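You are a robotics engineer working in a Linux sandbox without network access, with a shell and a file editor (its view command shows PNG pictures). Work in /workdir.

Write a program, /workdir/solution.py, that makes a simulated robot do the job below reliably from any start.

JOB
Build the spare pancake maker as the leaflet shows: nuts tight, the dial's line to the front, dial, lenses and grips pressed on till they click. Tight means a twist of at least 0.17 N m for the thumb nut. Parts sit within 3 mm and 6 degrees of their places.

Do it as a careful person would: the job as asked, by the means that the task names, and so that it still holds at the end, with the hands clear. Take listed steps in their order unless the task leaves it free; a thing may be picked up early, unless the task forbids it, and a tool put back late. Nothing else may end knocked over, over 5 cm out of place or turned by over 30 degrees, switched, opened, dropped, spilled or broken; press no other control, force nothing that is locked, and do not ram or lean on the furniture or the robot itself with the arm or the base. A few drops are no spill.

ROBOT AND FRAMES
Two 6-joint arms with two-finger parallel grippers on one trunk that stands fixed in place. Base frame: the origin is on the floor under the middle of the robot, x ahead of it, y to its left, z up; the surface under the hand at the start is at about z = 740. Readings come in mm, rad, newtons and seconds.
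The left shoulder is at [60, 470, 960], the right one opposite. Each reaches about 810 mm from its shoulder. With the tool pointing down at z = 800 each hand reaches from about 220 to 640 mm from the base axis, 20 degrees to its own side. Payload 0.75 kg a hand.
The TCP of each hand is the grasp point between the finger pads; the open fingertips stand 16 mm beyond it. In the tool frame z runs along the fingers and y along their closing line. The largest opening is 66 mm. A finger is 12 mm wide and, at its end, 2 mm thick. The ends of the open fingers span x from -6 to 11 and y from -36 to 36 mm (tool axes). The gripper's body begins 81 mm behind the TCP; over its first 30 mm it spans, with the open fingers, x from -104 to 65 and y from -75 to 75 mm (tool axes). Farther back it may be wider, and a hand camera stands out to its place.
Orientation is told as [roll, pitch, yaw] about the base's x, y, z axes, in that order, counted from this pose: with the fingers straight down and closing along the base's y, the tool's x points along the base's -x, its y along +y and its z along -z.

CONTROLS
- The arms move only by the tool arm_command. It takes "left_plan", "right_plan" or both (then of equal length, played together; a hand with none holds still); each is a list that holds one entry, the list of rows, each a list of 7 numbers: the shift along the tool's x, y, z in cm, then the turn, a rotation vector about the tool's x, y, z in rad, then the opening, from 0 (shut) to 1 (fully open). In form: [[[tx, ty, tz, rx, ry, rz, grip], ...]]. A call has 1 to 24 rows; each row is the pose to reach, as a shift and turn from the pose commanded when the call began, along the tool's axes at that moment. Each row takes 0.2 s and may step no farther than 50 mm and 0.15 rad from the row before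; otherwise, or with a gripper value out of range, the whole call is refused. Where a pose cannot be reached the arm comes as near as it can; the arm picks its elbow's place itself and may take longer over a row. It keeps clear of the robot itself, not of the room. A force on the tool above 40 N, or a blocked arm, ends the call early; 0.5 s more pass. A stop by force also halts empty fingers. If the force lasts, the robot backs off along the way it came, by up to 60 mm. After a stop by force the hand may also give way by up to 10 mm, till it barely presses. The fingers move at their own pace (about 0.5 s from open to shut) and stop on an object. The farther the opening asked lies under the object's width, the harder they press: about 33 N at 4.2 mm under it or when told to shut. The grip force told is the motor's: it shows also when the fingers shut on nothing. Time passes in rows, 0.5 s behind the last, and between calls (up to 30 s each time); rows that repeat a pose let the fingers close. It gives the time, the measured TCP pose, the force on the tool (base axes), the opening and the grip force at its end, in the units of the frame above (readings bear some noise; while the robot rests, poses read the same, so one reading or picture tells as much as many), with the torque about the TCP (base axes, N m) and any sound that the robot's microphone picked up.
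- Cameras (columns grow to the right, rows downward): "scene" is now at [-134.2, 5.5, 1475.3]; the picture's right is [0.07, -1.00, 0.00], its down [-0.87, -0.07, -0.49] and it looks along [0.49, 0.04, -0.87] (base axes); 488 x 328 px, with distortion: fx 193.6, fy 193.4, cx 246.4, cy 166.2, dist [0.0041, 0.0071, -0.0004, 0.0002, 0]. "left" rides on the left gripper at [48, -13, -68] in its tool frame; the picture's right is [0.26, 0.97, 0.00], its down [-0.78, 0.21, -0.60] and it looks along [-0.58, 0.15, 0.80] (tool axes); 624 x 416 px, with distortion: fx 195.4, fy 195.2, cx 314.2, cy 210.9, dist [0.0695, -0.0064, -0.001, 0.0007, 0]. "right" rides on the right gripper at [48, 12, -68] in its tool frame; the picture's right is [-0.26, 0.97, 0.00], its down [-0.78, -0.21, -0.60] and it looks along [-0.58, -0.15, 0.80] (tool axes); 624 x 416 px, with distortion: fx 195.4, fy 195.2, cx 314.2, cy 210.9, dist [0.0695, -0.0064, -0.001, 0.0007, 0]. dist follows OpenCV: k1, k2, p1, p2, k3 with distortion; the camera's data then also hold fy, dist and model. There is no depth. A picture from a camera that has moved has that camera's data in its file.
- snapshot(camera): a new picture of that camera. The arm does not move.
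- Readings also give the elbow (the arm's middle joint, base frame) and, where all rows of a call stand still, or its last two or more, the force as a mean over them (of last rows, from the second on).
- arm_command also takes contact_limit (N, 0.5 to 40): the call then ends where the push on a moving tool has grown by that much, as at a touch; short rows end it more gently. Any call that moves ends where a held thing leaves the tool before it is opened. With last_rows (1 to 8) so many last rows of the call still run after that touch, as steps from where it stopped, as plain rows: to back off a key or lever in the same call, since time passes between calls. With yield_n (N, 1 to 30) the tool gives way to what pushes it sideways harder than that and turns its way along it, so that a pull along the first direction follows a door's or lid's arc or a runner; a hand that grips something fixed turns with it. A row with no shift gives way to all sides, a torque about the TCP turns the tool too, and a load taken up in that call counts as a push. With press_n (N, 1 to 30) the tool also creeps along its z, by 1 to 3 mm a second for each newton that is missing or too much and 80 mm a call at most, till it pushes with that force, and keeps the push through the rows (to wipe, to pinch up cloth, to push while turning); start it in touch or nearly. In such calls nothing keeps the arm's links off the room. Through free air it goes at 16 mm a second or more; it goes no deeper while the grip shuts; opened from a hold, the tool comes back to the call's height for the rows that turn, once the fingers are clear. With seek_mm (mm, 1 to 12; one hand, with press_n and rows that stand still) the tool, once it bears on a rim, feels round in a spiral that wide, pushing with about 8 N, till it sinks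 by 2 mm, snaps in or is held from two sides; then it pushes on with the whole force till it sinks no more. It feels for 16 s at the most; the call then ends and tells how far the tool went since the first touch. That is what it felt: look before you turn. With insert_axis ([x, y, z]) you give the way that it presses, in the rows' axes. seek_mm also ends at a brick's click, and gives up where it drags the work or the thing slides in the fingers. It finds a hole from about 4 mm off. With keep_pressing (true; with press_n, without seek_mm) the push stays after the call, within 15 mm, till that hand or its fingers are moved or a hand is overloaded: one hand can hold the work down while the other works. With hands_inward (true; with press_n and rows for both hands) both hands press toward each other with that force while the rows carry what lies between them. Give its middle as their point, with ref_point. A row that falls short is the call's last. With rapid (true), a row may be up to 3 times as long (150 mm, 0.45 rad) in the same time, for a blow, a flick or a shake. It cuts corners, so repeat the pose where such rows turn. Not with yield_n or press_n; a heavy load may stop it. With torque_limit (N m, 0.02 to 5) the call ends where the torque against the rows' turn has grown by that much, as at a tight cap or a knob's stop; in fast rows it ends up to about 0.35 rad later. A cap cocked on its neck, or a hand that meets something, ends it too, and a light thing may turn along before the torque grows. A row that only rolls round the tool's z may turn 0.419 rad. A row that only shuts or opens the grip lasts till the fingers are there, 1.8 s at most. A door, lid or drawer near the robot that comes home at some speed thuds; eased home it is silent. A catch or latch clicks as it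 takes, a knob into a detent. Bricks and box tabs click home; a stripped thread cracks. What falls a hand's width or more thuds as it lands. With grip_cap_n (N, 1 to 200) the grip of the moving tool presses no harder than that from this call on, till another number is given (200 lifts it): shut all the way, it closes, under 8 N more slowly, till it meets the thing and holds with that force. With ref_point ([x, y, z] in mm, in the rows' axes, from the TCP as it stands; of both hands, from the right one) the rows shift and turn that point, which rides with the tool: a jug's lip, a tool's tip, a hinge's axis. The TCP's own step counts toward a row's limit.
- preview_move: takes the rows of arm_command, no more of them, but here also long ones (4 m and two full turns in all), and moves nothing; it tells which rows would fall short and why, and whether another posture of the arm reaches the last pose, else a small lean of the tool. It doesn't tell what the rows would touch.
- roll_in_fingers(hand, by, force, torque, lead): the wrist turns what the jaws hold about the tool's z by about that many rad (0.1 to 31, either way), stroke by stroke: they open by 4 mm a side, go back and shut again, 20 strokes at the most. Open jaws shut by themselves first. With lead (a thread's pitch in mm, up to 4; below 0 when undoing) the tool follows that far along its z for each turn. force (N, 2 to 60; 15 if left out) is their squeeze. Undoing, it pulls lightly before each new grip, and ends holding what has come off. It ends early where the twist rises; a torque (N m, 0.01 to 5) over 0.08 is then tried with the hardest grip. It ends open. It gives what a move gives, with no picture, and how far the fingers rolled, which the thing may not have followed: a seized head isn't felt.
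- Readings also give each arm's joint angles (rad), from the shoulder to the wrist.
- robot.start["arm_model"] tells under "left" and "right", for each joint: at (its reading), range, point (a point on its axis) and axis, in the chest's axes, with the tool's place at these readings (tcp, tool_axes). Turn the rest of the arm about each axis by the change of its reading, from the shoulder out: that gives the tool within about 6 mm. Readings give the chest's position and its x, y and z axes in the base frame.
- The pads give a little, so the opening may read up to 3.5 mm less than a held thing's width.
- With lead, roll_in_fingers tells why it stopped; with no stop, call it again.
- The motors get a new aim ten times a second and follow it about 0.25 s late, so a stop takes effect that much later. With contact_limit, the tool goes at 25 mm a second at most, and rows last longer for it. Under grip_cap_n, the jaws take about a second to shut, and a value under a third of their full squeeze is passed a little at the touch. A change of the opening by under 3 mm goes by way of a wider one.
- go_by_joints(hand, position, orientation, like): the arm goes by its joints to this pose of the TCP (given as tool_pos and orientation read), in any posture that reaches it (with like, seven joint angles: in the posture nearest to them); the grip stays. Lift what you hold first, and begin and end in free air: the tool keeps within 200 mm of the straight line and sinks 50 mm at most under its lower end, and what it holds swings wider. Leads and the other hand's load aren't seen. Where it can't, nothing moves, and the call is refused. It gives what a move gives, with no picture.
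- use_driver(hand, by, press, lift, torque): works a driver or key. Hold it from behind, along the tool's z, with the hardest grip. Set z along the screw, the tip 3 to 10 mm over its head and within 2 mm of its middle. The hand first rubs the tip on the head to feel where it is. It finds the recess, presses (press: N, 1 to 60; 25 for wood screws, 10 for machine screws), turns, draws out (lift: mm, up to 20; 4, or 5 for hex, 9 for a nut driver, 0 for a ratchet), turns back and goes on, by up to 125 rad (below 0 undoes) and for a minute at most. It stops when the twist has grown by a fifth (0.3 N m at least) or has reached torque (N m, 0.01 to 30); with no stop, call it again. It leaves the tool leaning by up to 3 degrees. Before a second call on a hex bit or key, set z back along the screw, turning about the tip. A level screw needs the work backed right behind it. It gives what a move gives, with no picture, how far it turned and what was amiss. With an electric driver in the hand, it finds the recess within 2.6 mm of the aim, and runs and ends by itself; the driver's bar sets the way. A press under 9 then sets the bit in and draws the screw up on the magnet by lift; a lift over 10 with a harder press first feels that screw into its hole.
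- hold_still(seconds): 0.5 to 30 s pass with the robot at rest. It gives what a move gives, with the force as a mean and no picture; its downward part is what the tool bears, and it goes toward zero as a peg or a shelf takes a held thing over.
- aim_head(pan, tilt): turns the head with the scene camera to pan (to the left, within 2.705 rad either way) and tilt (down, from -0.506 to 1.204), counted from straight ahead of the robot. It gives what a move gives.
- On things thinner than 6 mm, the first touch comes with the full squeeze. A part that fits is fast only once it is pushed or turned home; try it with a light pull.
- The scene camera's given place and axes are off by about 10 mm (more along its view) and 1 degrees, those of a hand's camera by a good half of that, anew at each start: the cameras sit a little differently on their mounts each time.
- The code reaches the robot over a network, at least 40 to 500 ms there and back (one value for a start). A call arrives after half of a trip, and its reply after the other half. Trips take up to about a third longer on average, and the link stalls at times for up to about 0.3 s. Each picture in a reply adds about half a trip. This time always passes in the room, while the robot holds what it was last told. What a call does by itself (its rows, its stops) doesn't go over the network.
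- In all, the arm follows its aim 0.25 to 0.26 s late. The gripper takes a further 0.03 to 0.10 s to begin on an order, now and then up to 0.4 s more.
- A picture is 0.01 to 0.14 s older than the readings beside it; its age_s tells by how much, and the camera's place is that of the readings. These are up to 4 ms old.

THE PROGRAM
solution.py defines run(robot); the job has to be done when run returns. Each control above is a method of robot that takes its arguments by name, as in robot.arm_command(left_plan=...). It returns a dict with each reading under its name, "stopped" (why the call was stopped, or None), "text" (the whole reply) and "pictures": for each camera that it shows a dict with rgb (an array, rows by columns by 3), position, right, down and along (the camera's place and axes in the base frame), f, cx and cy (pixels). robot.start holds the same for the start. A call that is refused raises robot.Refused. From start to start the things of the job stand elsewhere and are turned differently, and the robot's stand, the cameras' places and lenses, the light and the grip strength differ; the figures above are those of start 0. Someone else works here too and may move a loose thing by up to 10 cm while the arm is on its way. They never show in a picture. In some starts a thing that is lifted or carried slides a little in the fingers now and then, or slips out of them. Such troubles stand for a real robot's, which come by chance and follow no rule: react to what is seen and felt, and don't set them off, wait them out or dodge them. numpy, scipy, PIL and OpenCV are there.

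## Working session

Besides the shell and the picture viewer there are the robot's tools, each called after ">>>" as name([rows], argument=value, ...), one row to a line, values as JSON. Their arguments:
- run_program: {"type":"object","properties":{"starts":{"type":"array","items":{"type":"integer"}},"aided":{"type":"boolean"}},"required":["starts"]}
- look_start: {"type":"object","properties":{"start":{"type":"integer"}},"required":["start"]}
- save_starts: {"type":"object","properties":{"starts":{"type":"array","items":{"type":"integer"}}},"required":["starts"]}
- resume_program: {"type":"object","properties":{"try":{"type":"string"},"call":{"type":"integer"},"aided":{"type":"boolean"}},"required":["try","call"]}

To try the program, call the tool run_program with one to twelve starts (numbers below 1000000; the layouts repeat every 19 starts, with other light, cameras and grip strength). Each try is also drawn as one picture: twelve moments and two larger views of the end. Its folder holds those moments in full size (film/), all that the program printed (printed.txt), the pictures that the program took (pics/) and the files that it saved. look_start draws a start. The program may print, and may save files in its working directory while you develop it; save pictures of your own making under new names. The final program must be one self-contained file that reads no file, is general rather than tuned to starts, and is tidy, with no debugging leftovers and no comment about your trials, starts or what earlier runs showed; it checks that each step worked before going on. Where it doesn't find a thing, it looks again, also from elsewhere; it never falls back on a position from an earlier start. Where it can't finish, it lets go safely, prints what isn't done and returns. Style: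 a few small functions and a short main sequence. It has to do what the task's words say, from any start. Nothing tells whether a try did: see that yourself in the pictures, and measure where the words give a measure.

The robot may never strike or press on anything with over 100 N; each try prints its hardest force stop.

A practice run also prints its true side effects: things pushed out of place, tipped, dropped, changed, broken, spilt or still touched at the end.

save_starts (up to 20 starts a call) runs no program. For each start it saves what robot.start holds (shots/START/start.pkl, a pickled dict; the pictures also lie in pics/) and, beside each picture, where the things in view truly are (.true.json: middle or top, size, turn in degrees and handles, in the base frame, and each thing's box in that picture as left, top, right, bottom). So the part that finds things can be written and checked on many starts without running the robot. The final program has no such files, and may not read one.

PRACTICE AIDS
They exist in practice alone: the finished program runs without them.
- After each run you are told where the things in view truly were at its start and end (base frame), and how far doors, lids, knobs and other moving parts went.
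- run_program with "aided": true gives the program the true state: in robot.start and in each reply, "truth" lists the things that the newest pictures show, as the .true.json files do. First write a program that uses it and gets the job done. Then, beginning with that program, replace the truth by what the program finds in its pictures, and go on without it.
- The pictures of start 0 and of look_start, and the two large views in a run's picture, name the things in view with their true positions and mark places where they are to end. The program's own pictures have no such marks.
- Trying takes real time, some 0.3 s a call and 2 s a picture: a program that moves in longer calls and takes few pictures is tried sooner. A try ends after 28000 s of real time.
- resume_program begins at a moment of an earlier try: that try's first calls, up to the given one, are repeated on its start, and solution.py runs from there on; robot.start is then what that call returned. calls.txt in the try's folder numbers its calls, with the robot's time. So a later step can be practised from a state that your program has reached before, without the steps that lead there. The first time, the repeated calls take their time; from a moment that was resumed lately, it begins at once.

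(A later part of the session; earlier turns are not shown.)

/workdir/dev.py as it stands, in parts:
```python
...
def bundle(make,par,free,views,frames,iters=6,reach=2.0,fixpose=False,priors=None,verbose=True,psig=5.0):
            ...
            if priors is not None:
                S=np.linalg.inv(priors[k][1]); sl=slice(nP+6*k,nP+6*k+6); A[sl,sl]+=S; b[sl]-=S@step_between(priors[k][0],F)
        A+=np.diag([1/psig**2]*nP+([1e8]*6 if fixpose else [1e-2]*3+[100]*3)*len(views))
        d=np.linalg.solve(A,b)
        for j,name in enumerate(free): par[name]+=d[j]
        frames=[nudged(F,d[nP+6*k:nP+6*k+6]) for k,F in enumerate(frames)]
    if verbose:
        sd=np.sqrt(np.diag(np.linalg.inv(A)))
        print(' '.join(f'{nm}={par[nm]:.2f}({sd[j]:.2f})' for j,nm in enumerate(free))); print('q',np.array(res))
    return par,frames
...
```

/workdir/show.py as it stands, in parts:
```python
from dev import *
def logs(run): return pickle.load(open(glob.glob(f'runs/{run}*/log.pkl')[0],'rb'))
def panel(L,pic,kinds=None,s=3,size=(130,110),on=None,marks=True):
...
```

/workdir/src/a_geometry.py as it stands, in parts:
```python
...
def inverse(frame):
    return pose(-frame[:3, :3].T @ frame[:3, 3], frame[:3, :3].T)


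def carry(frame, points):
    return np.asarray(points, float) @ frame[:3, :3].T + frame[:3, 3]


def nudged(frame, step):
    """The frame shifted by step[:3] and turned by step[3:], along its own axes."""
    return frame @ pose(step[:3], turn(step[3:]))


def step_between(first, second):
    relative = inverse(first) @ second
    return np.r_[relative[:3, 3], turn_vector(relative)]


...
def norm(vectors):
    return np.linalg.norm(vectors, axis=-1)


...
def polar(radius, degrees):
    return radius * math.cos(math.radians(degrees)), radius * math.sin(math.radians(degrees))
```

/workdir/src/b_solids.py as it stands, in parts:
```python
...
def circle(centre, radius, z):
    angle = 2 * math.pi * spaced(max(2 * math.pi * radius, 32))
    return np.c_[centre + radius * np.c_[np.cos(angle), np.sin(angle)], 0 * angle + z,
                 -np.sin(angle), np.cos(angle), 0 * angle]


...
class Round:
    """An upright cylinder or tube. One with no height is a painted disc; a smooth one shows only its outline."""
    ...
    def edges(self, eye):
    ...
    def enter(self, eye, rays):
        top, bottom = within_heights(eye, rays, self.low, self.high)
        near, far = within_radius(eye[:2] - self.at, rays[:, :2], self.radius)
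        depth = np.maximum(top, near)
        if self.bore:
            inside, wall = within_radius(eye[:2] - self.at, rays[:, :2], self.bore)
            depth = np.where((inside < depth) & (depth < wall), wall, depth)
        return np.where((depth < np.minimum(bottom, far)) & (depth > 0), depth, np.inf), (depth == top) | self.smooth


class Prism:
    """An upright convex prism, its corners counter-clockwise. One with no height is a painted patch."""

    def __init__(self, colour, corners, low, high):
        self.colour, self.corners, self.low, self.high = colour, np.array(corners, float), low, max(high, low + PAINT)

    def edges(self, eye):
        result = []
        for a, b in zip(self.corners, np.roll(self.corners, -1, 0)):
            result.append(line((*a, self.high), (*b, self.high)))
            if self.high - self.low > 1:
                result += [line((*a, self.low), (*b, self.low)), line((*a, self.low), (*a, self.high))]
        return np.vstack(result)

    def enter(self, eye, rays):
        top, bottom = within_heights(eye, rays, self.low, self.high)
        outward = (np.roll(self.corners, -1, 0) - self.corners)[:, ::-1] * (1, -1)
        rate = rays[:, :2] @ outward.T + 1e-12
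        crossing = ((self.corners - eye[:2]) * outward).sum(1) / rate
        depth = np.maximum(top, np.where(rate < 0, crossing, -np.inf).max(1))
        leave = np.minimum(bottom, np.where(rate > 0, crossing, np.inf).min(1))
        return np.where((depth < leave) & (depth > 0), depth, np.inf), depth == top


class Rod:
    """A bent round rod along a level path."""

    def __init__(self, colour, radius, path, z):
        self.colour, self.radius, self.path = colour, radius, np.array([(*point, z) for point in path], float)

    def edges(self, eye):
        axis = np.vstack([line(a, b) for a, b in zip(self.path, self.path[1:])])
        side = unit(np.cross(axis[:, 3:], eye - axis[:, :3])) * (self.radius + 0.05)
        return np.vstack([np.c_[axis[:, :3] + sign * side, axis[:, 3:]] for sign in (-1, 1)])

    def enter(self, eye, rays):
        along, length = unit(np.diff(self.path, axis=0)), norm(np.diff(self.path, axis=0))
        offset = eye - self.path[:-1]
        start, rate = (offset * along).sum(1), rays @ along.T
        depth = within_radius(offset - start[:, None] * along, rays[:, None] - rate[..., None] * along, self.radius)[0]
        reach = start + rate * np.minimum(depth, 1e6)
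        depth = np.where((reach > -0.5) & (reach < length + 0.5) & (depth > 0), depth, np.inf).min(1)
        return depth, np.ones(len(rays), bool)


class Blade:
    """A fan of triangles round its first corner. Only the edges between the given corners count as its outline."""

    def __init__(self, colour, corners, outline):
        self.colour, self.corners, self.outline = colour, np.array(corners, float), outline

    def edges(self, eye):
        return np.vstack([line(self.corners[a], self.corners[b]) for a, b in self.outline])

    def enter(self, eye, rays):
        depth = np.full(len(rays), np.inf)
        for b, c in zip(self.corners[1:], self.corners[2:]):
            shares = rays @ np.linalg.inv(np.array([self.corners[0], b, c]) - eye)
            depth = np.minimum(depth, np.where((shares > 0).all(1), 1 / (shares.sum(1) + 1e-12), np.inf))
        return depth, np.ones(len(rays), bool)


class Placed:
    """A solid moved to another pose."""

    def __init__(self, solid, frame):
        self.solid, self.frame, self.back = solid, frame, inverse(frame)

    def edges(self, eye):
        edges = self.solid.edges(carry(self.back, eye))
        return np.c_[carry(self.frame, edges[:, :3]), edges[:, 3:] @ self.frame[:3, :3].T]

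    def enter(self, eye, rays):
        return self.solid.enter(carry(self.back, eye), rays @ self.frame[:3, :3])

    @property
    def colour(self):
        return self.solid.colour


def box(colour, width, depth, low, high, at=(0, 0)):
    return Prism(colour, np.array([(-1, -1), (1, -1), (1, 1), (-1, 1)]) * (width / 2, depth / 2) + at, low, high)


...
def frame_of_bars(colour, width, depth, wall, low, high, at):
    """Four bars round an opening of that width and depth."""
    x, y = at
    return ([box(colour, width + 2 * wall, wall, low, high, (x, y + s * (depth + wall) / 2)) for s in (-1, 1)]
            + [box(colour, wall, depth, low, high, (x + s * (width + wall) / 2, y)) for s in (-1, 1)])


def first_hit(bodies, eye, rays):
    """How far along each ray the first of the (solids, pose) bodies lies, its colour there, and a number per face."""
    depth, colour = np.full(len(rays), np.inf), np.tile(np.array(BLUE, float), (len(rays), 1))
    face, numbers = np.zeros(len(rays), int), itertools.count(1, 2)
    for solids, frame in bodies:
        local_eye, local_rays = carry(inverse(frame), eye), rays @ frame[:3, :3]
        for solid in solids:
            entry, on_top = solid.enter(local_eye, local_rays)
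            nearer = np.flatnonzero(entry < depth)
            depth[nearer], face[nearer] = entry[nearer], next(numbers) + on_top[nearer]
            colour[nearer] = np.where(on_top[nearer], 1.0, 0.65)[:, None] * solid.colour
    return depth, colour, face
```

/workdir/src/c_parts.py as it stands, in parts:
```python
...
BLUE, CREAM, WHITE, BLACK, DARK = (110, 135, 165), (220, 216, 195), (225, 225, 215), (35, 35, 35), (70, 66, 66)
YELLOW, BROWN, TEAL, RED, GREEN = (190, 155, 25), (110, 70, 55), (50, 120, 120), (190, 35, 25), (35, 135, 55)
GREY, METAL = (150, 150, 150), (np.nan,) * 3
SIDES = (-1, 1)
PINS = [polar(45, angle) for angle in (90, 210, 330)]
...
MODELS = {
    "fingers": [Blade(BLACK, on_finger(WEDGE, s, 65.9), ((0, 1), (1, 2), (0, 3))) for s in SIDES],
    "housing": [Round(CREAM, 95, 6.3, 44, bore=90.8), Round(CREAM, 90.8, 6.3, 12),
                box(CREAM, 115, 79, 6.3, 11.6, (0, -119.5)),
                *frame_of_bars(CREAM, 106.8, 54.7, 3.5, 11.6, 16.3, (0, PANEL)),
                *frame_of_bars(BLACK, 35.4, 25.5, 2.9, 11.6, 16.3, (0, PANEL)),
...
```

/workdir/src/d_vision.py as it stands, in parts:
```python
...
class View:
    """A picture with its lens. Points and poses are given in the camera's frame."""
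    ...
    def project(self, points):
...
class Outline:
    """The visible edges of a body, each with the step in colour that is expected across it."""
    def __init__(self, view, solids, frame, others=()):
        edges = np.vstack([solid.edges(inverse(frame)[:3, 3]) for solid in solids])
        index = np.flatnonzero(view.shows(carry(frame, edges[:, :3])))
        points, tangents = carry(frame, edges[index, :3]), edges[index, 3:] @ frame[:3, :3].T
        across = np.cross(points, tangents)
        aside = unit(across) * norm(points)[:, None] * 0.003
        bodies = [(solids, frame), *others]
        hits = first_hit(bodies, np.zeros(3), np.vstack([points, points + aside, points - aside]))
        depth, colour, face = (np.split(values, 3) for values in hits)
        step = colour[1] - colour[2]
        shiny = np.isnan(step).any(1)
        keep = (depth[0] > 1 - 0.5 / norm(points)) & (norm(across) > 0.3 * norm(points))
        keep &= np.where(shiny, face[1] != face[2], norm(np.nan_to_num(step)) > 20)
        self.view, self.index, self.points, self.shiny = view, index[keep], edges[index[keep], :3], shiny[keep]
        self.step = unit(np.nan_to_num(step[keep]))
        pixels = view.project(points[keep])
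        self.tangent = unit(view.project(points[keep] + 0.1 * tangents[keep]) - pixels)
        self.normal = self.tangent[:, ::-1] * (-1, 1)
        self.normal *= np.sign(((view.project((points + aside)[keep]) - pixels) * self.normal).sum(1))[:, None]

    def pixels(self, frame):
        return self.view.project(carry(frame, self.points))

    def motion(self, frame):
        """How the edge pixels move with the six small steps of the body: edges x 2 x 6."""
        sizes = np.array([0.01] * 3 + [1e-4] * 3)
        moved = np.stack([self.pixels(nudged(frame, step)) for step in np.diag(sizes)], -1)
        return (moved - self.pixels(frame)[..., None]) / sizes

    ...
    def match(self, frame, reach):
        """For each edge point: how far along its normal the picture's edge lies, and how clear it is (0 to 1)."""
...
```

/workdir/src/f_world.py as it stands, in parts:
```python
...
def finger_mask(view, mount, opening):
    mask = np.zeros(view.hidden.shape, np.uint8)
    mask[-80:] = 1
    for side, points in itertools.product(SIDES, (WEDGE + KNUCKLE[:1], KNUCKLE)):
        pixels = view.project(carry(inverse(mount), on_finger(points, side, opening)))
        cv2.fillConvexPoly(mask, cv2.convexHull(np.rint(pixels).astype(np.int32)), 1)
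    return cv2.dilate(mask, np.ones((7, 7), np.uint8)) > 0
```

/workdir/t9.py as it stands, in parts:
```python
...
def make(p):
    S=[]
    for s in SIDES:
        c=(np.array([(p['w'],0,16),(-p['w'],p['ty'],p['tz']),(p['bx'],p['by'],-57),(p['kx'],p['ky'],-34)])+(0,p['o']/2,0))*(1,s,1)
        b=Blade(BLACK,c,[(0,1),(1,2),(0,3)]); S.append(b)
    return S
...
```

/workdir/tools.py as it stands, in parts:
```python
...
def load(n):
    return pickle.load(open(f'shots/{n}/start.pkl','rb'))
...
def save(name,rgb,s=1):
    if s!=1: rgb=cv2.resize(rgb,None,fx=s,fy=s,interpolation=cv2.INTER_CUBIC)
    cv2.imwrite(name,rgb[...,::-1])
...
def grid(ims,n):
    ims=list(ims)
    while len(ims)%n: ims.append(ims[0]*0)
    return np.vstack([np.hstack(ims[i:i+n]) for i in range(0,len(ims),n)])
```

>>> resume_program(try="011_start0", call=68, aided=true)

```text
start 0: the program ran to its end; ended at 389 s after 163 calls; force stops 0; side effects: pm fuse is still touched; picture: runs/014_start0/film.png
truly, at the start (base frame, mm): pancake maker housing middle [508.0, -20.0, 769.0], turned -80.0 degrees; thermostat middle [377.0, 190.0, 760.0], turned -145.0 degrees; heat fuse middle [557.0, 317.0, 748.0], turned -18.0 degrees; control cover middle [313.0, 360.0, 758.0], turned 109.0 degrees; heat shield middle [543.0, 201.0, 752.0], turned -102.0 degrees; insulator middle [464.0, -252.0, 753.0], turned 27.0 degrees; insulator middle [383.0, -213.0, 753.0], turned 105.0 degrees; insulator middle [309.0, -55.0, 753.0], turned 167.0 degrees; heating element middle [467.0, 440.0, 764.0], turned -107.0 degrees; hot plate middle [634.0, -365.0, 755.0], turned 96.0 degrees; heat dial middle [318.0, 266.0, 748.0], turned -73.0 degrees; red lens middle [422.0, 257.0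, 748.0], turned -8.0 degrees; green lens middle [303.0, 167.0, 748.0], turned -110.0 degrees; thumb nut middle [322.0, 124.0, 747.0], turned 114.0 degrees; handle grip middle [404.0, -276.0, 757.0], turned -100.0 degrees; thumb nut middle [438.0, -196.0, 747.0], turned -64.0 degrees
truly, at the end (base frame, mm): pancake maker housing middle [506.0, -18.0, 769.0], turned -81.0 degrees; thermostat middle [377.0, 190.0, 760.0], turned -145.0 degrees; control cover middle [313.0, 360.0, 758.0], turned 109.0 degrees; heat shield middle [543.0, 201.0, 752.0], turned -102.0 degrees; insulator middle [464.0, -252.0, 753.0], turned 27.0 degrees; insulator middle [383.0, -213.0, 753.0], turned 105.0 degrees; insulator middle [309.0, -55.0, 753.0], turned 167.0 degrees; heating element middle [467.0, 440.0, 764.0], turned -107.0 degrees; hot plate middle [634.0, -365.0, 755.0], turned 96.0 degrees; heat dial middle [318.0, 266.0, 748.0], turned -73.0 degrees; red lens middle [422.0, 257.0, 748.0], turned -8.0 degrees; green lens middle [303.0, 167.0, 748.0], turned -110.0 degrees; thumb nut middle [322.0, 124.0, 747.0], turned 114.0 degrees; handle grip middle [404.0, -276.0, 757.0], turned -100.0 degrees; thumb nut middle [438.0, -196.0, 747.0], turned -64.0 degrees; handle grip middle [280.0, -243.0, 757.0], turned -63.0 degrees
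[ 0.2 -0.   3.8] [1.5 0.1 3.7] [1.4 0.2 3.9]
[-0.1 -0.4  4.5] [-1.  -0.7  0.2] [-1.  -0.7  0.2]
[ 0.  -0.5  6. ] [ 4.1 -0.3  4.2] [ 8.1 -0.3  3.9]
[ 0.3 -0.5  4.8] [ 2.4 -0.5  3.8] [ 5.1 -0.3  3.8]
[-0.8 -0.4  5.6] [-1.2 -0.2  3.9] [-2.2  0.4 -0.8]
[-0.9  0.5  5.8] [-1.9  0.8  0. ] [-1.9  0.8  0. ]
[-1.  -0.6  5. ] [ 1.9 -0.4  3.7] [ 4.3 -0.6  4.6]
[-1.1  0.1  3.9] [1.5 0.4 3.5] [ 3.5 -0.   4. ]
[-1.3 -0.3  1.3] [-0.1 -0.2  0.5] [-0.1 -0.2  0.5]
[ 0.3 -1.3  4. ] [ 1.1 -1.4  4. ] [ 2.8 -1.3  3.9]
[-1.3 -0.6  3.2] [-2.   0.7  1.6] [-2.   0.7  1.6]
[-0.3 -1.4  4.7] [ 2.3 -1.1  3.8] [ 3.7 -1.2  4.1]
[-1.1  0.9  5.7] [-1.5  0.6  3.3] [-0.8  0.9  2.5]
[-0.2  1.4  6.8] [-1.3  0.9  2.3] [-1.5  0.8  2. ]
[-1.2  0.9  3.3] [-1.2 -0.2  0.3] [-1.2 -0.2  0.3]
[ 1.5 -0.4  7.6] [1.6 0.4 2.5] [1.1 0.4 2.4]
[-1.3 -0.8  6.5] [ 2.  -0.8  3.7] [ 4.  -1.   4.1]
[-0.1 -1.6  3. ] [-0.4 -1.3  3.6] [-0.3 -0.4 -0.9]
[-1.7 -0.1  6.4] [-2.1  0.  -1. ] [-2.1  0.  -1. ]
[-0.8  1.5  6.1] [0.2 1.5 3.7] [1.8 1.2 3.6]
[-1.2 -1.3  3.5] [-1.  -0.4 -1. ] [-1.  -0.4 -1. ]
[ 1.9 -0.3  9.3] [ 4.4 -0.2  4.3] [ 6.3 -0.5  3.9]
[ 1.1 -1.6  9.1] [ 3.1 -1.7  4. ] [ 3.9 -1.7  4.2]
[-1.7  0.9  4.6] [0.8 1.  3.6] [4.4 1.1 3.9]
[2. 0. 7.] [3.9 0.1 3.8] [ 4.9 -0.3  4.6]
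[-0.6  2.   5.1] [-0.2  0.5  1.9] [-0.2  0.5  1.9]
[-2.  -0.6  6.3] [-0.3 -0.1  3.5] [ 0.5 -0.3  3.6]
[-2.3  0.7  6.3] [-2.1  0.4  0.8] [-2.1  0.4  0.8]
[-2.4 -0.5  7.3] [-3.1  0.1 -0.4] [-3.1  0.1 -0.4]
[-2.4 -0.1  4.5] [-2.3 -0.3  3. ] [-3.2  0.1 -0.3]
[-2.4  0.8  4.2] [-0.6  0.5  0.4] [-0.6  0.5  0.4]
[-1.5 -2.5  3.8] [ 0.9 -2.3  3.6] [ 1.1 -2.6  4.3]
[ 2.9 -0.3  9.3] [ 3.1 -0.3  3.8] [ 5.8 -0.2  3.9]
[ 2.9 -0.4  5.1] [ 6.  -0.1  3.9] [ 6.5 -0.3  4.4]
[ 2.9  0.3 11.1] [4.  0.1 4.2] [ 5.6 -0.   4. ]
[-2.9 -0.3  6.1] [-4.3  0.7  1. ] [-4.3  0.7  1. ]
seek [2.3 0.2 3.9] [5.4 0.5 3.8] 18 ['the left tool went since the first touch: [-1.1, 1.2, 0.0]']
   after [5.8 0.4 4.1]
seek [1.3 1.6 3.8] [4.4 1.7 3.6] 18 ['the left tool went since the first touch: [-1.2, 0.9, -0.1]']
   after [5.  1.3 4.1]
seek [-1.2  1.1  5.1] [ 1.5 -3.4  3.6] 18 ['the left tool went since the first touch: [-4.2, -1.4, -0.1]']
   after [ 1.5 -3.6  3.7]
seek [-2.1 -1.7  4.5] [ 1.3 -3.2  3.4] 18 ['the left tool went since the first touch: [-2.3, 0.3, -0.2]']
   after [ 1.3 -3.4  3.7]
seek [ 1.3 -2.1  4.2] [ 4.6 -2.2  3.4] 18 ['the left tool went since the first touch: [-0.8, 0.6, -0.1]']
   after [ 4.7 -2.3  3.6]
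```

>>> resume_program(try="011_start0", call=153, aided=true)

```text
start 0: the program ran to its end; ended at 370 s after 120 calls; force stops 0; side effects: pm lens1 is still touched; picture: runs/015_start0/film.png
truly, at the start (base frame, mm): pancake maker housing middle [508.0, -20.0, 769.0], turned -80.0 degrees; thermostat middle [377.0, 190.0, 760.0], turned -145.0 degrees; heat fuse middle [557.0, 317.0, 748.0], turned -18.0 degrees; control cover middle [313.0, 360.0, 758.0], turned 109.0 degrees; heat shield middle [543.0, 201.0, 752.0], turned -102.0 degrees; insulator middle [464.0, -252.0, 753.0], turned 27.0 degrees; insulator middle [383.0, -213.0, 753.0], turned 105.0 degrees; insulator middle [309.0, -55.0, 753.0], turned 167.0 degrees; heating element middle [467.0, 440.0, 764.0], turned -107.0 degrees; hot plate middle [634.0, -365.0, 755.0], turned 96.0 degrees; heat dial middle [318.0, 266.0, 748.0], turned -73.0 degrees; red lens middle [422.0, 257.0, 748.0], turned -8.0 degrees; green lens middle [303.0, 167.0, 748.0], turned -110.0 degrees; thumb nut middle [322.0, 124.0, 747.0], turned 114.0 degrees; handle grip middle [404.0, -276.0, 757.0], turned -100.0 degrees; thumb nut middle [438.0, -196.0, 747.0], turned -64.0 degrees
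truly, at the end (base frame, mm): pancake maker housing middle [506.0, -18.0, 769.0], turned -82.0 degrees; thermostat middle [377.0, 190.0, 760.0], turned -145.0 degrees; heat fuse middle [408.0, 2.0, 758.0], turned -82.0 degrees; control cover middle [412.0, -31.0, 768.0], turned -82.0 degrees; heat shield middle [543.0, 201.0, 752.0], turned -102.0 degrees; insulator middle [464.0, -252.0, 753.0], turned 27.0 degrees; insulator middle [383.0, -213.0, 753.0], turned 105.0 degrees; insulator middle [309.0, -55.0, 753.0], turned 167.0 degrees; heating element middle [467.0, 440.0, 764.0], turned -107.0 degrees; hot plate middle [634.0, -365.0, 755.0], turned 96.0 degrees; heat dial middle [318.0, 266.0, 748.0], turned -73.0 degrees; red lens middle [422.0, 257.0, 748.0], turned -8.0 degrees; thumb nut middle [322.0, 124.0, 747.0], turned 114.0 degrees; handle grip middle [404.0, -276.0, 757.0], turned -100.0 degrees; thumb nut middle [438.0, -196.0, 747.0], turned -64.0 degrees; handle grip middle [280.0, -243.0, 757.0], turned -63.0 degrees
[-0.1 -0.1  5.4] [-1.4 -0.1  1.1] [-1.4 -0.1  1.1]
[ 0.2 -0.1  2.7] [-0.1  0.  -1.7] [-0.1  0.  -1.7]
[-0.2  0.2  5.2] [-0.2 -0.   0.5] [-0.2 -0.   0.5]
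[-0.1  0.3  5.5] [-1.4  0.4 -1.7] [-1.4  0.4 -1.7]
[0.5 0.2 6.3] [-0.5 -0.2  1.5] [-0.5 -0.2  1.5]
[ 0.  -0.6  5.9] [ 0.4 -0.8  2.8] [ 1.2 -0.5  1.8]
[0.5 0.5 7.2] [-1.   0.4  1.9] [-1.   0.4  1.9]
[-0.4 -0.6  3.2] [ 2.4 -0.4  4.2] [ 3.1 -0.2  1.9]
[-0.9 -0.2  4.5] [-0.7  0.2  1.9] [-0.7  0.2  1.9]
[ 0.1 -1.   4.6] [-2.3 -0.9 -1.9] [-2.3 -0.9 -1.9]
[-0.6 -0.9  4.4] [-2.2 -0.5 -1.7] [-2.2 -0.5 -1.7]
[-1.2  0.   5.4] [-2.1  0.1 -0.5] [-2.1  0.1 -0.5]
[1.  0.7 9. ] [0.6 0.5 0.4] [0.6 0.5 0.4]
[1.  0.7 9.4] [1.1 0.9 1.7] [1.1 0.9 1.7]
[ 0.8 -1.   7.2] [ 0.3 -0.5  0.7] [ 0.3 -0.5  0.7]
[-1.1 -0.7  6.1] [-1.5 -0.1  2.2] [-1.5 -0.1  2.2]
[-1.3 -0.5  5.4] [-2.  -0.2 -0.1] [-2.  -0.2 -0.1]
[ 1.2 -0.8  9.3] [ 1.6 -0.6  2. ] [ 1.6 -0.6  2. ]
[-0.7  1.3  4.3] [1.1 1.8 1.5] [1.1 1.8 1.5]
[-1.5  0.2  2.9] [-2.   0.5 -0.2] [-2.   0.5 -0.2]
[-1.   1.2  9.4] [-1.8  1.3  0.7] [-1.8  1.3  0.7]
[-1.2  1.   4.9] [-2.3  0.3 -0.3] [-2.3  0.3 -0.3]
[1.4 0.8 7. ] [2.5 1.2 3.2] [2.6 1.4 2.5]
[-1.   1.3  5.9] [-1.5  1.3  2.7] [-1.6  0.8 -1.7]
[-1.7 -0.2  6. ] [-1.7 -0.1  3.3] [-0.7  0.3  0.8]
[-0.7 -1.6 10.2] [-1.2 -0.9  0.9] [-1.2 -0.9  0.9]
[-1.8 -0.3  5.3] [-0.5  0.   1. ] [-0.5  0.   1. ]
[0.8 1.7 9.6] [-0.2  2.   1.7] [-0.2  2.   1.7]
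[-1.9  0.6  6.3] [-1.6 -0.2  0.8] [-1.6 -0.2  0.8]
[-0.2  2.4  6.2] [1.1 2.4 1.8] [1.1 2.4 1.8]
[2.5 0.7 8.6] [4.  1.  1.4] [4.  1.  1.4]
[-1.   2.5  7.6] [-0.8  2.2  1.9] [-0.8  2.2  1.9]
[-2.4  1.3  3.1] [-2.3  0.7  1. ] [-2.3  0.7  1. ]
[-2.9  0.7  0.8] [-2.9  0.5  0.9] [-2.9  0.5  0.9]
[-2.5  1.7  3.7] [-1.5  0.9 -0.2] [-1.5  0.9 -0.2]
[-3.9  0.2  1.9] [-2.8  0.8  1.6] [-2.8  0.8  1.6]
seek [ 1.2 -0.4  6. ] [ 6.1  0.6 -0.9] 18 ['the left tool went since the first touch: [-0.4, 0.1, -2.6]']
   after [ 6.2  0.3 -0.2]
```

```bash
cd /workdir; export OMP_NUM_THREADS=1
python - <<'E'
s=open('src/b_solids.py').read()
old=s[s.index("def first_hit"):]
new='''def first_hit(bodies, eye, rays):
    """How far along each ray the first of the (solids, pose) bodies lies, its colour there, and a number per face."""
    depth, colour = np.full(len(rays), np.inf), np.tile(np.array(BLUE, float), (len(rays), 1))
    face = np.zeros(len(rays), int)
    for number, (solids, frame) in enumerate(bodies):
        local_eye, local_rays = carry(inverse(frame), eye), rays @ frame[:3, :3]
        for index, solid in enumerate(solids):
            entry, on_top = solid.enter(local_eye, local_rays)
            nearer = np.flatnonzero(entry < depth)
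            depth[nearer] = entry[nearer]
            face[nearer] = 1000 * number + 1 + (0 if solid.smooth else 1 + 2 * index + on_top[nearer])
            colour[nearer] = np.where(on_top[nearer], 1.0, 0.65)[:, None] * solid.colour
    return depth, colour, face
'''
s=s.replace(old,new)
s=s.replace("(depth == top) | self.smooth","depth == top")
s=s.replace('''One with no height is a painted patch."""
''','''One with no height is a painted patch."""
    smooth = False
''').replace('''along a level path."""
''','''along a level path."""
    smooth = False
''').replace('''count as its outline."""
''','''count as its outline."""
    smooth = False
''')
s=s[:s.index("class Placed")]+s[s.index("def box("):]
open('src/b_solids.py','w').write(s)
s=open('src/d_vision.py').read()
s=s.replace("keep &= np.where(shiny, face[1] != face[2], norm(np.nan_to_num(step)) > 20)","keep &= (face[1] != face[2]) & (shiny | (norm(np.nan_to_num(step)) > 20))")
open('src/d_vision.py','w').write(s)
E
cat > bund.py <<'E'
from show import *
import dev
def records(runs,kind,minq=0.35,maxd=190,step=1):
    out=[]
    for run in runs:
      for f in glob.glob(f'runs/{run}*/log.pkl'):
        L=pickle.load(open(f,'rb')); P={e['pic']:e['data'] for e in L if e['tag']=='pic'}
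        for e in [e for e in L if e['tag']=='see' and e['kind']==kind and e['q']>minq and norm(e['frame'][:3,3])<maxd and e['pic']>4][::step]:
            v=View(P[e['pic']]); v.hidden=finger_mask(v,e['mount'],e['opening'])
            out.append(dict(e,view=v,rgb=P[e['pic']]['rgb'],occ=[(MODELS[k],F) for k,F in e['others'] if norm(F[:3,3]-e['frame'][:3,3])<200]))
    return out
def adjust(make,par,free,R,iters=6,reach=2.5,prior=(1.0,0.01),psig=3.0):
    par=dict(par); nP=len(free); n=nP+6*len(R); sp0=dev.spaced
    for e in R: e.setdefault('F',e['frame'])
    for it in range(iters):
        A=np.zeros((n,n)); b=np.zeros(n); res=[]
        for k,e in enumerate(R):
            v,F=e['view'],e['F']; rec=[]; sl=slice(nP+6*k,nP+6*k+6)
            S=np.linalg.inv(e['spread']+np.diag([prior[0]**2]*3+[prior[1]**2]*3)); A[sl,sl]+=S; b[sl]-=S@step_between(e['pred'],F)
            def sp1(l): s=sp0(l); rec.append(s); return s
            M=make(par); dev.spaced=sp1; o=Outline(v,M,F,e['occ']); dev.spaced=sp0
            if len(o.points)<10: continue
            r=reach*(1-0.5*it/max(iters-1,1)); off,cl=o.match(F,round(r*2)/2)
            J=np.zeros((len(off),n)); J[:,sl]=(o.motion(F)*o.normal[...,None]).sum(1); px=o.pixels(F)
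            for j,name in enumerate(free):
                p2=dict(par); p2[name]+=0.01; M=make(p2); itr=iter(rec); dev.spaced=lambda l:next(itr)
                E=np.vstack([s.edges(inverse(F)[:3,3]) for s in M]); dev.spaced=sp0
                J[:,j]=((v.project(carry(F,E[o.index,:3]))-px)*o.normal).sum(1)/0.01
            w=cl/(1+(off/(0.45*r))**2)**2
            A+=(J.T*w)@J; b+=J.T@(w*off); res.append(np.mean(np.sqrt(cl)*np.exp(-(off/0.9)**2)))
        A+=np.diag([1/psig**2]*nP+[0]*(n-nP)); d=np.linalg.solve(A,b)
        for j,name in enumerate(free): par[name]+=d[j]
        for k,e in enumerate(R): e['F']=nudged(e['F'],d[nP+6*k:nP+6*k+6])
    sd=np.sqrt(np.diag(np.linalg.inv(A)))
    print(' '.join(f'{nm}={par[nm]:.2f}({sd[j]:.2f})' for j,nm in enumerate(free))); print('q',np.median([e['q'] for e in R]).round(2),'->',np.percentile(res,[10,50,90]),len(res))
    return par
def draw(M,R,s=3,size=(130,110),at=(0,0,0),n=4,name='v/a.png'):
    ims=[]
    for e in R:
        F=e.get('F',e['frame']); o=Outline(e['view'],M,F,e['occ']); im=cv2.resize(e['rgb'],None,fx=s,fy=s,interpolation=cv2.INTER_CUBIC)
        if len(o.points):
            off,cl=o.match(F,1.5)
            for p,d,k in zip(o.pixels(F),off,cl): cv2.circle(im,tuple(np.rint(((p+0.5)*s-0.5)*16).astype(int)),14,(0,255,0) if k>0.2 and abs(d)<0.6 else (255,0,255),-1,cv2.LINE_AA,4)
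        c=e['view'].project(carry(F,at)); ims.append(cv2.getRectSubPix(im,(int(size[0]*s),int(size[1]*s)),(float(round(c[0]*s)),float(round(c[1]*s))))[::-1,::-1])
    save(name,grid(ims,n))
E
cat > t18.py <<'E'
from bund import *
R=records(['011'],'fuse',0.3)
mk=lambda p:[box(YELLOW,p['w'],p['l'],0,p['h']),*[box(GREY,p['pw'],p['pl'],p['h'],p['h'],(0,p['py']*s)) for s in SIDES]]
p=adjust(mk,dict(w=13.6,l=25.5,h=14.5,pw=8.5,pl=4.5,py=8.2),['w','l','h','pw','pl','py'],R,8,3,prior=(1.5,0.01)); draw(mk(p),R[:8],4,(90,90),(0,0,8),name='v/b.png')
def mk(p): return [Round(CREAM, p['R'], p['f'], p['top'], bore=p['bore']), Round(CREAM, p['bore'], p['f'], p['bf']),
   box(CREAM, p['pw'], 79, p['f'], p['fl'], (0, p['py'])),
   *frame_of_bars(CREAM, p['cw'], p['cd'], p['ct'], p['fl'], p['rim'], (0, p['y'])),
   *frame_of_bars(BLACK, p['tw'], p['td'], p['wall'], p['fl'], p['srim'], (0, p['y'])),
   *frame_of_bars(BLACK, p['fw'], p['fd'], p['wall'], p['fl'], p['srim'], (p['fx'], p['y'])),
   *[Round(CREAM, p['br'], p['f'], p['bt'], polar(p['sr'],a)) for a in (225,45)], *[Round(METAL, 3, p['bt'], 58, polar(p['sr'],a)) for a in (225,45)],
   *[Round(METAL, 3.2, p['bf'], p['pt'], at) for at in PINS],
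   box(CREAM, 41, 12, 12, 32.4, (0, -81.6)), box(CREAM, 7, 12, 32.4, 42.6, (0, -81.6)),
   *[box(YELLOW, 8, 12, 32.4, 32.4, (11 * s, -81.6)) for s in SIDES]]
p=dict(R=95,f=6,top=44,bore=90.8,bf=10,pw=115,fl=10,py=-119.5,cw=106.8,cd=54.7,ct=3.5,rim=16,y=-126,tw=35.4,td=25.5,wall=2.9,srim=16,fw=15.4,fd=27.5,fx=-34.1,br=14.4,bt=44,sr=108,pt=32)
R=[e for e in records(['011'],'housing',0.5,400) if e['pic']<28]
p=adjust(mk,p,[k for k in p if k not in('R','top','fl','sr')],R,6,2.5); draw(mk(p),R[::3][:6],2.5,(250,170),(0,-110,12),3)
E
python t18.py; awk '/=====/{c++} c==3' runs/011_start0/trace.txt | grep -v "see housing\|step"| cut -c1-150 | sed 's/array//g; s/  */ /g' | tail -22
```

```text
w=13.33(0.11) l=25.22(0.21) h=16.43(0.33) pw=8.04(0.12) pl=3.85(0.16) py=8.84(0.12)
q 0.5 -> [0.54 0.6  0.69] 14
f=6.64(0.20) bore=90.47(0.16) bf=12.10(0.13) pw=115.00(0.26) py=-119.01(0.15) cw=107.87(0.17) cd=55.18(0.11) ct=3.45(0.05) rim=14.83(0.06) y=-124.81(0.14) tw=35.64(0.09) td=25.40(0.10) wall=3.10(0.05) srim=14.88(0.08) fw=15.28(0.12) fd=27.32(0.13) fx=-34.41(0.07) br=14.41(0.08) bt=43.83(0.38) pt=32.77(0.14)
q 0.62 -> [0.7  0.7  0.71] 11
[77 p18 91s] ===== cover 5.651371333983548 0.010375261306762695
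[77 p18 91s] grasp [-31.4 0. 34. ] [ -9.6 -11.5 -79.6]
[80 p19 96s] see cover True q=0.56 n=408 [2.9 0.5 1.5] [-0. -0.1 -0. ]
[84 p20 101s] see cover True q=0.59 n=413 [ 0.6 -0.5 0.1] [-0. 0.2 0. ]
[87 p21 104s] see cover True q=0.60 n=412 [ 0.5 -0.3 -0.1] [-0. 0.1 0. ]
[90 p21 108s] opening 53.1 33.2
[93 p22 110s] see cover True q=0.59 n=390 [0.1 0.2 0.3] [-0.2 0.4 0.4]
[97 p23 119s] see cover True q=0.66 n=391 [-0.1 -0.1 -0.1] [-0.1 0. -0.1]
[97 p23 119s] off [-0.1 5.6 54.1 0.3 -0.5 0.4] [(([ -1.5, -121.1, 62. ]), 0, [1])]
[99 p24 121s] see cover True q=0.65 n=391 [-0. -0.1 0. ] [-0. -0. -0.1]
[99 p24 121s] off [-0.5 -0.7 22.5 -0. 0.2 -0.1] [(([ -1.6, -127.2, 31. ]), 0, [0])]
[105 p25 129s] see cover True q=0.65 n=391 [-0. -0. 0.] [-0. -0. -0.]
[105 p25 129s] off [-0.2 0.2 18.2 0. 0.1 0.2] [(([ -2.4, -126. , 27. ]), 0, [0])]
[109 p25 135s] height 11.07670246954217 entry 16
[112 p26 137s] see cover True q=0.64 n=391 [-0. -0. 0.] [-0. 0. 0.]
[112 p26 137s] off [ 0.3 -0.1 5.6 0.1 0.1 -0.3] [(([ -1.4, -126.2, 14. ]), 0, [0])]
[113 p26 139s] press 8 [-1. -0.9 -5. ] [-0.3, -1.0, 4.5]
[114 p26 141s] press 15 [ 0.4 -2.2 -3.9] [2.0, -7.4, 11.1]
[116 p27 142s] see cover True q=0.65 n=391 [-0. -0. -0.] [-0. 0.1 0. ]
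[116 p27 142s] off [-1.5 -0.2 3.9 2.5 1.8 -2.3] [(([ 0.3, -126.2, 10. ]), -1, [3])]
[120 p28 145s] see cover True q=0.79 n=383 [-0.1 -1.2 0.5] [ 0.2 0.2 -1. ]
[120 p28 145s] final [ -0. -126.4 11.9] [(([ 0.3, -126.2, 10. ]), 0, [0])]
```

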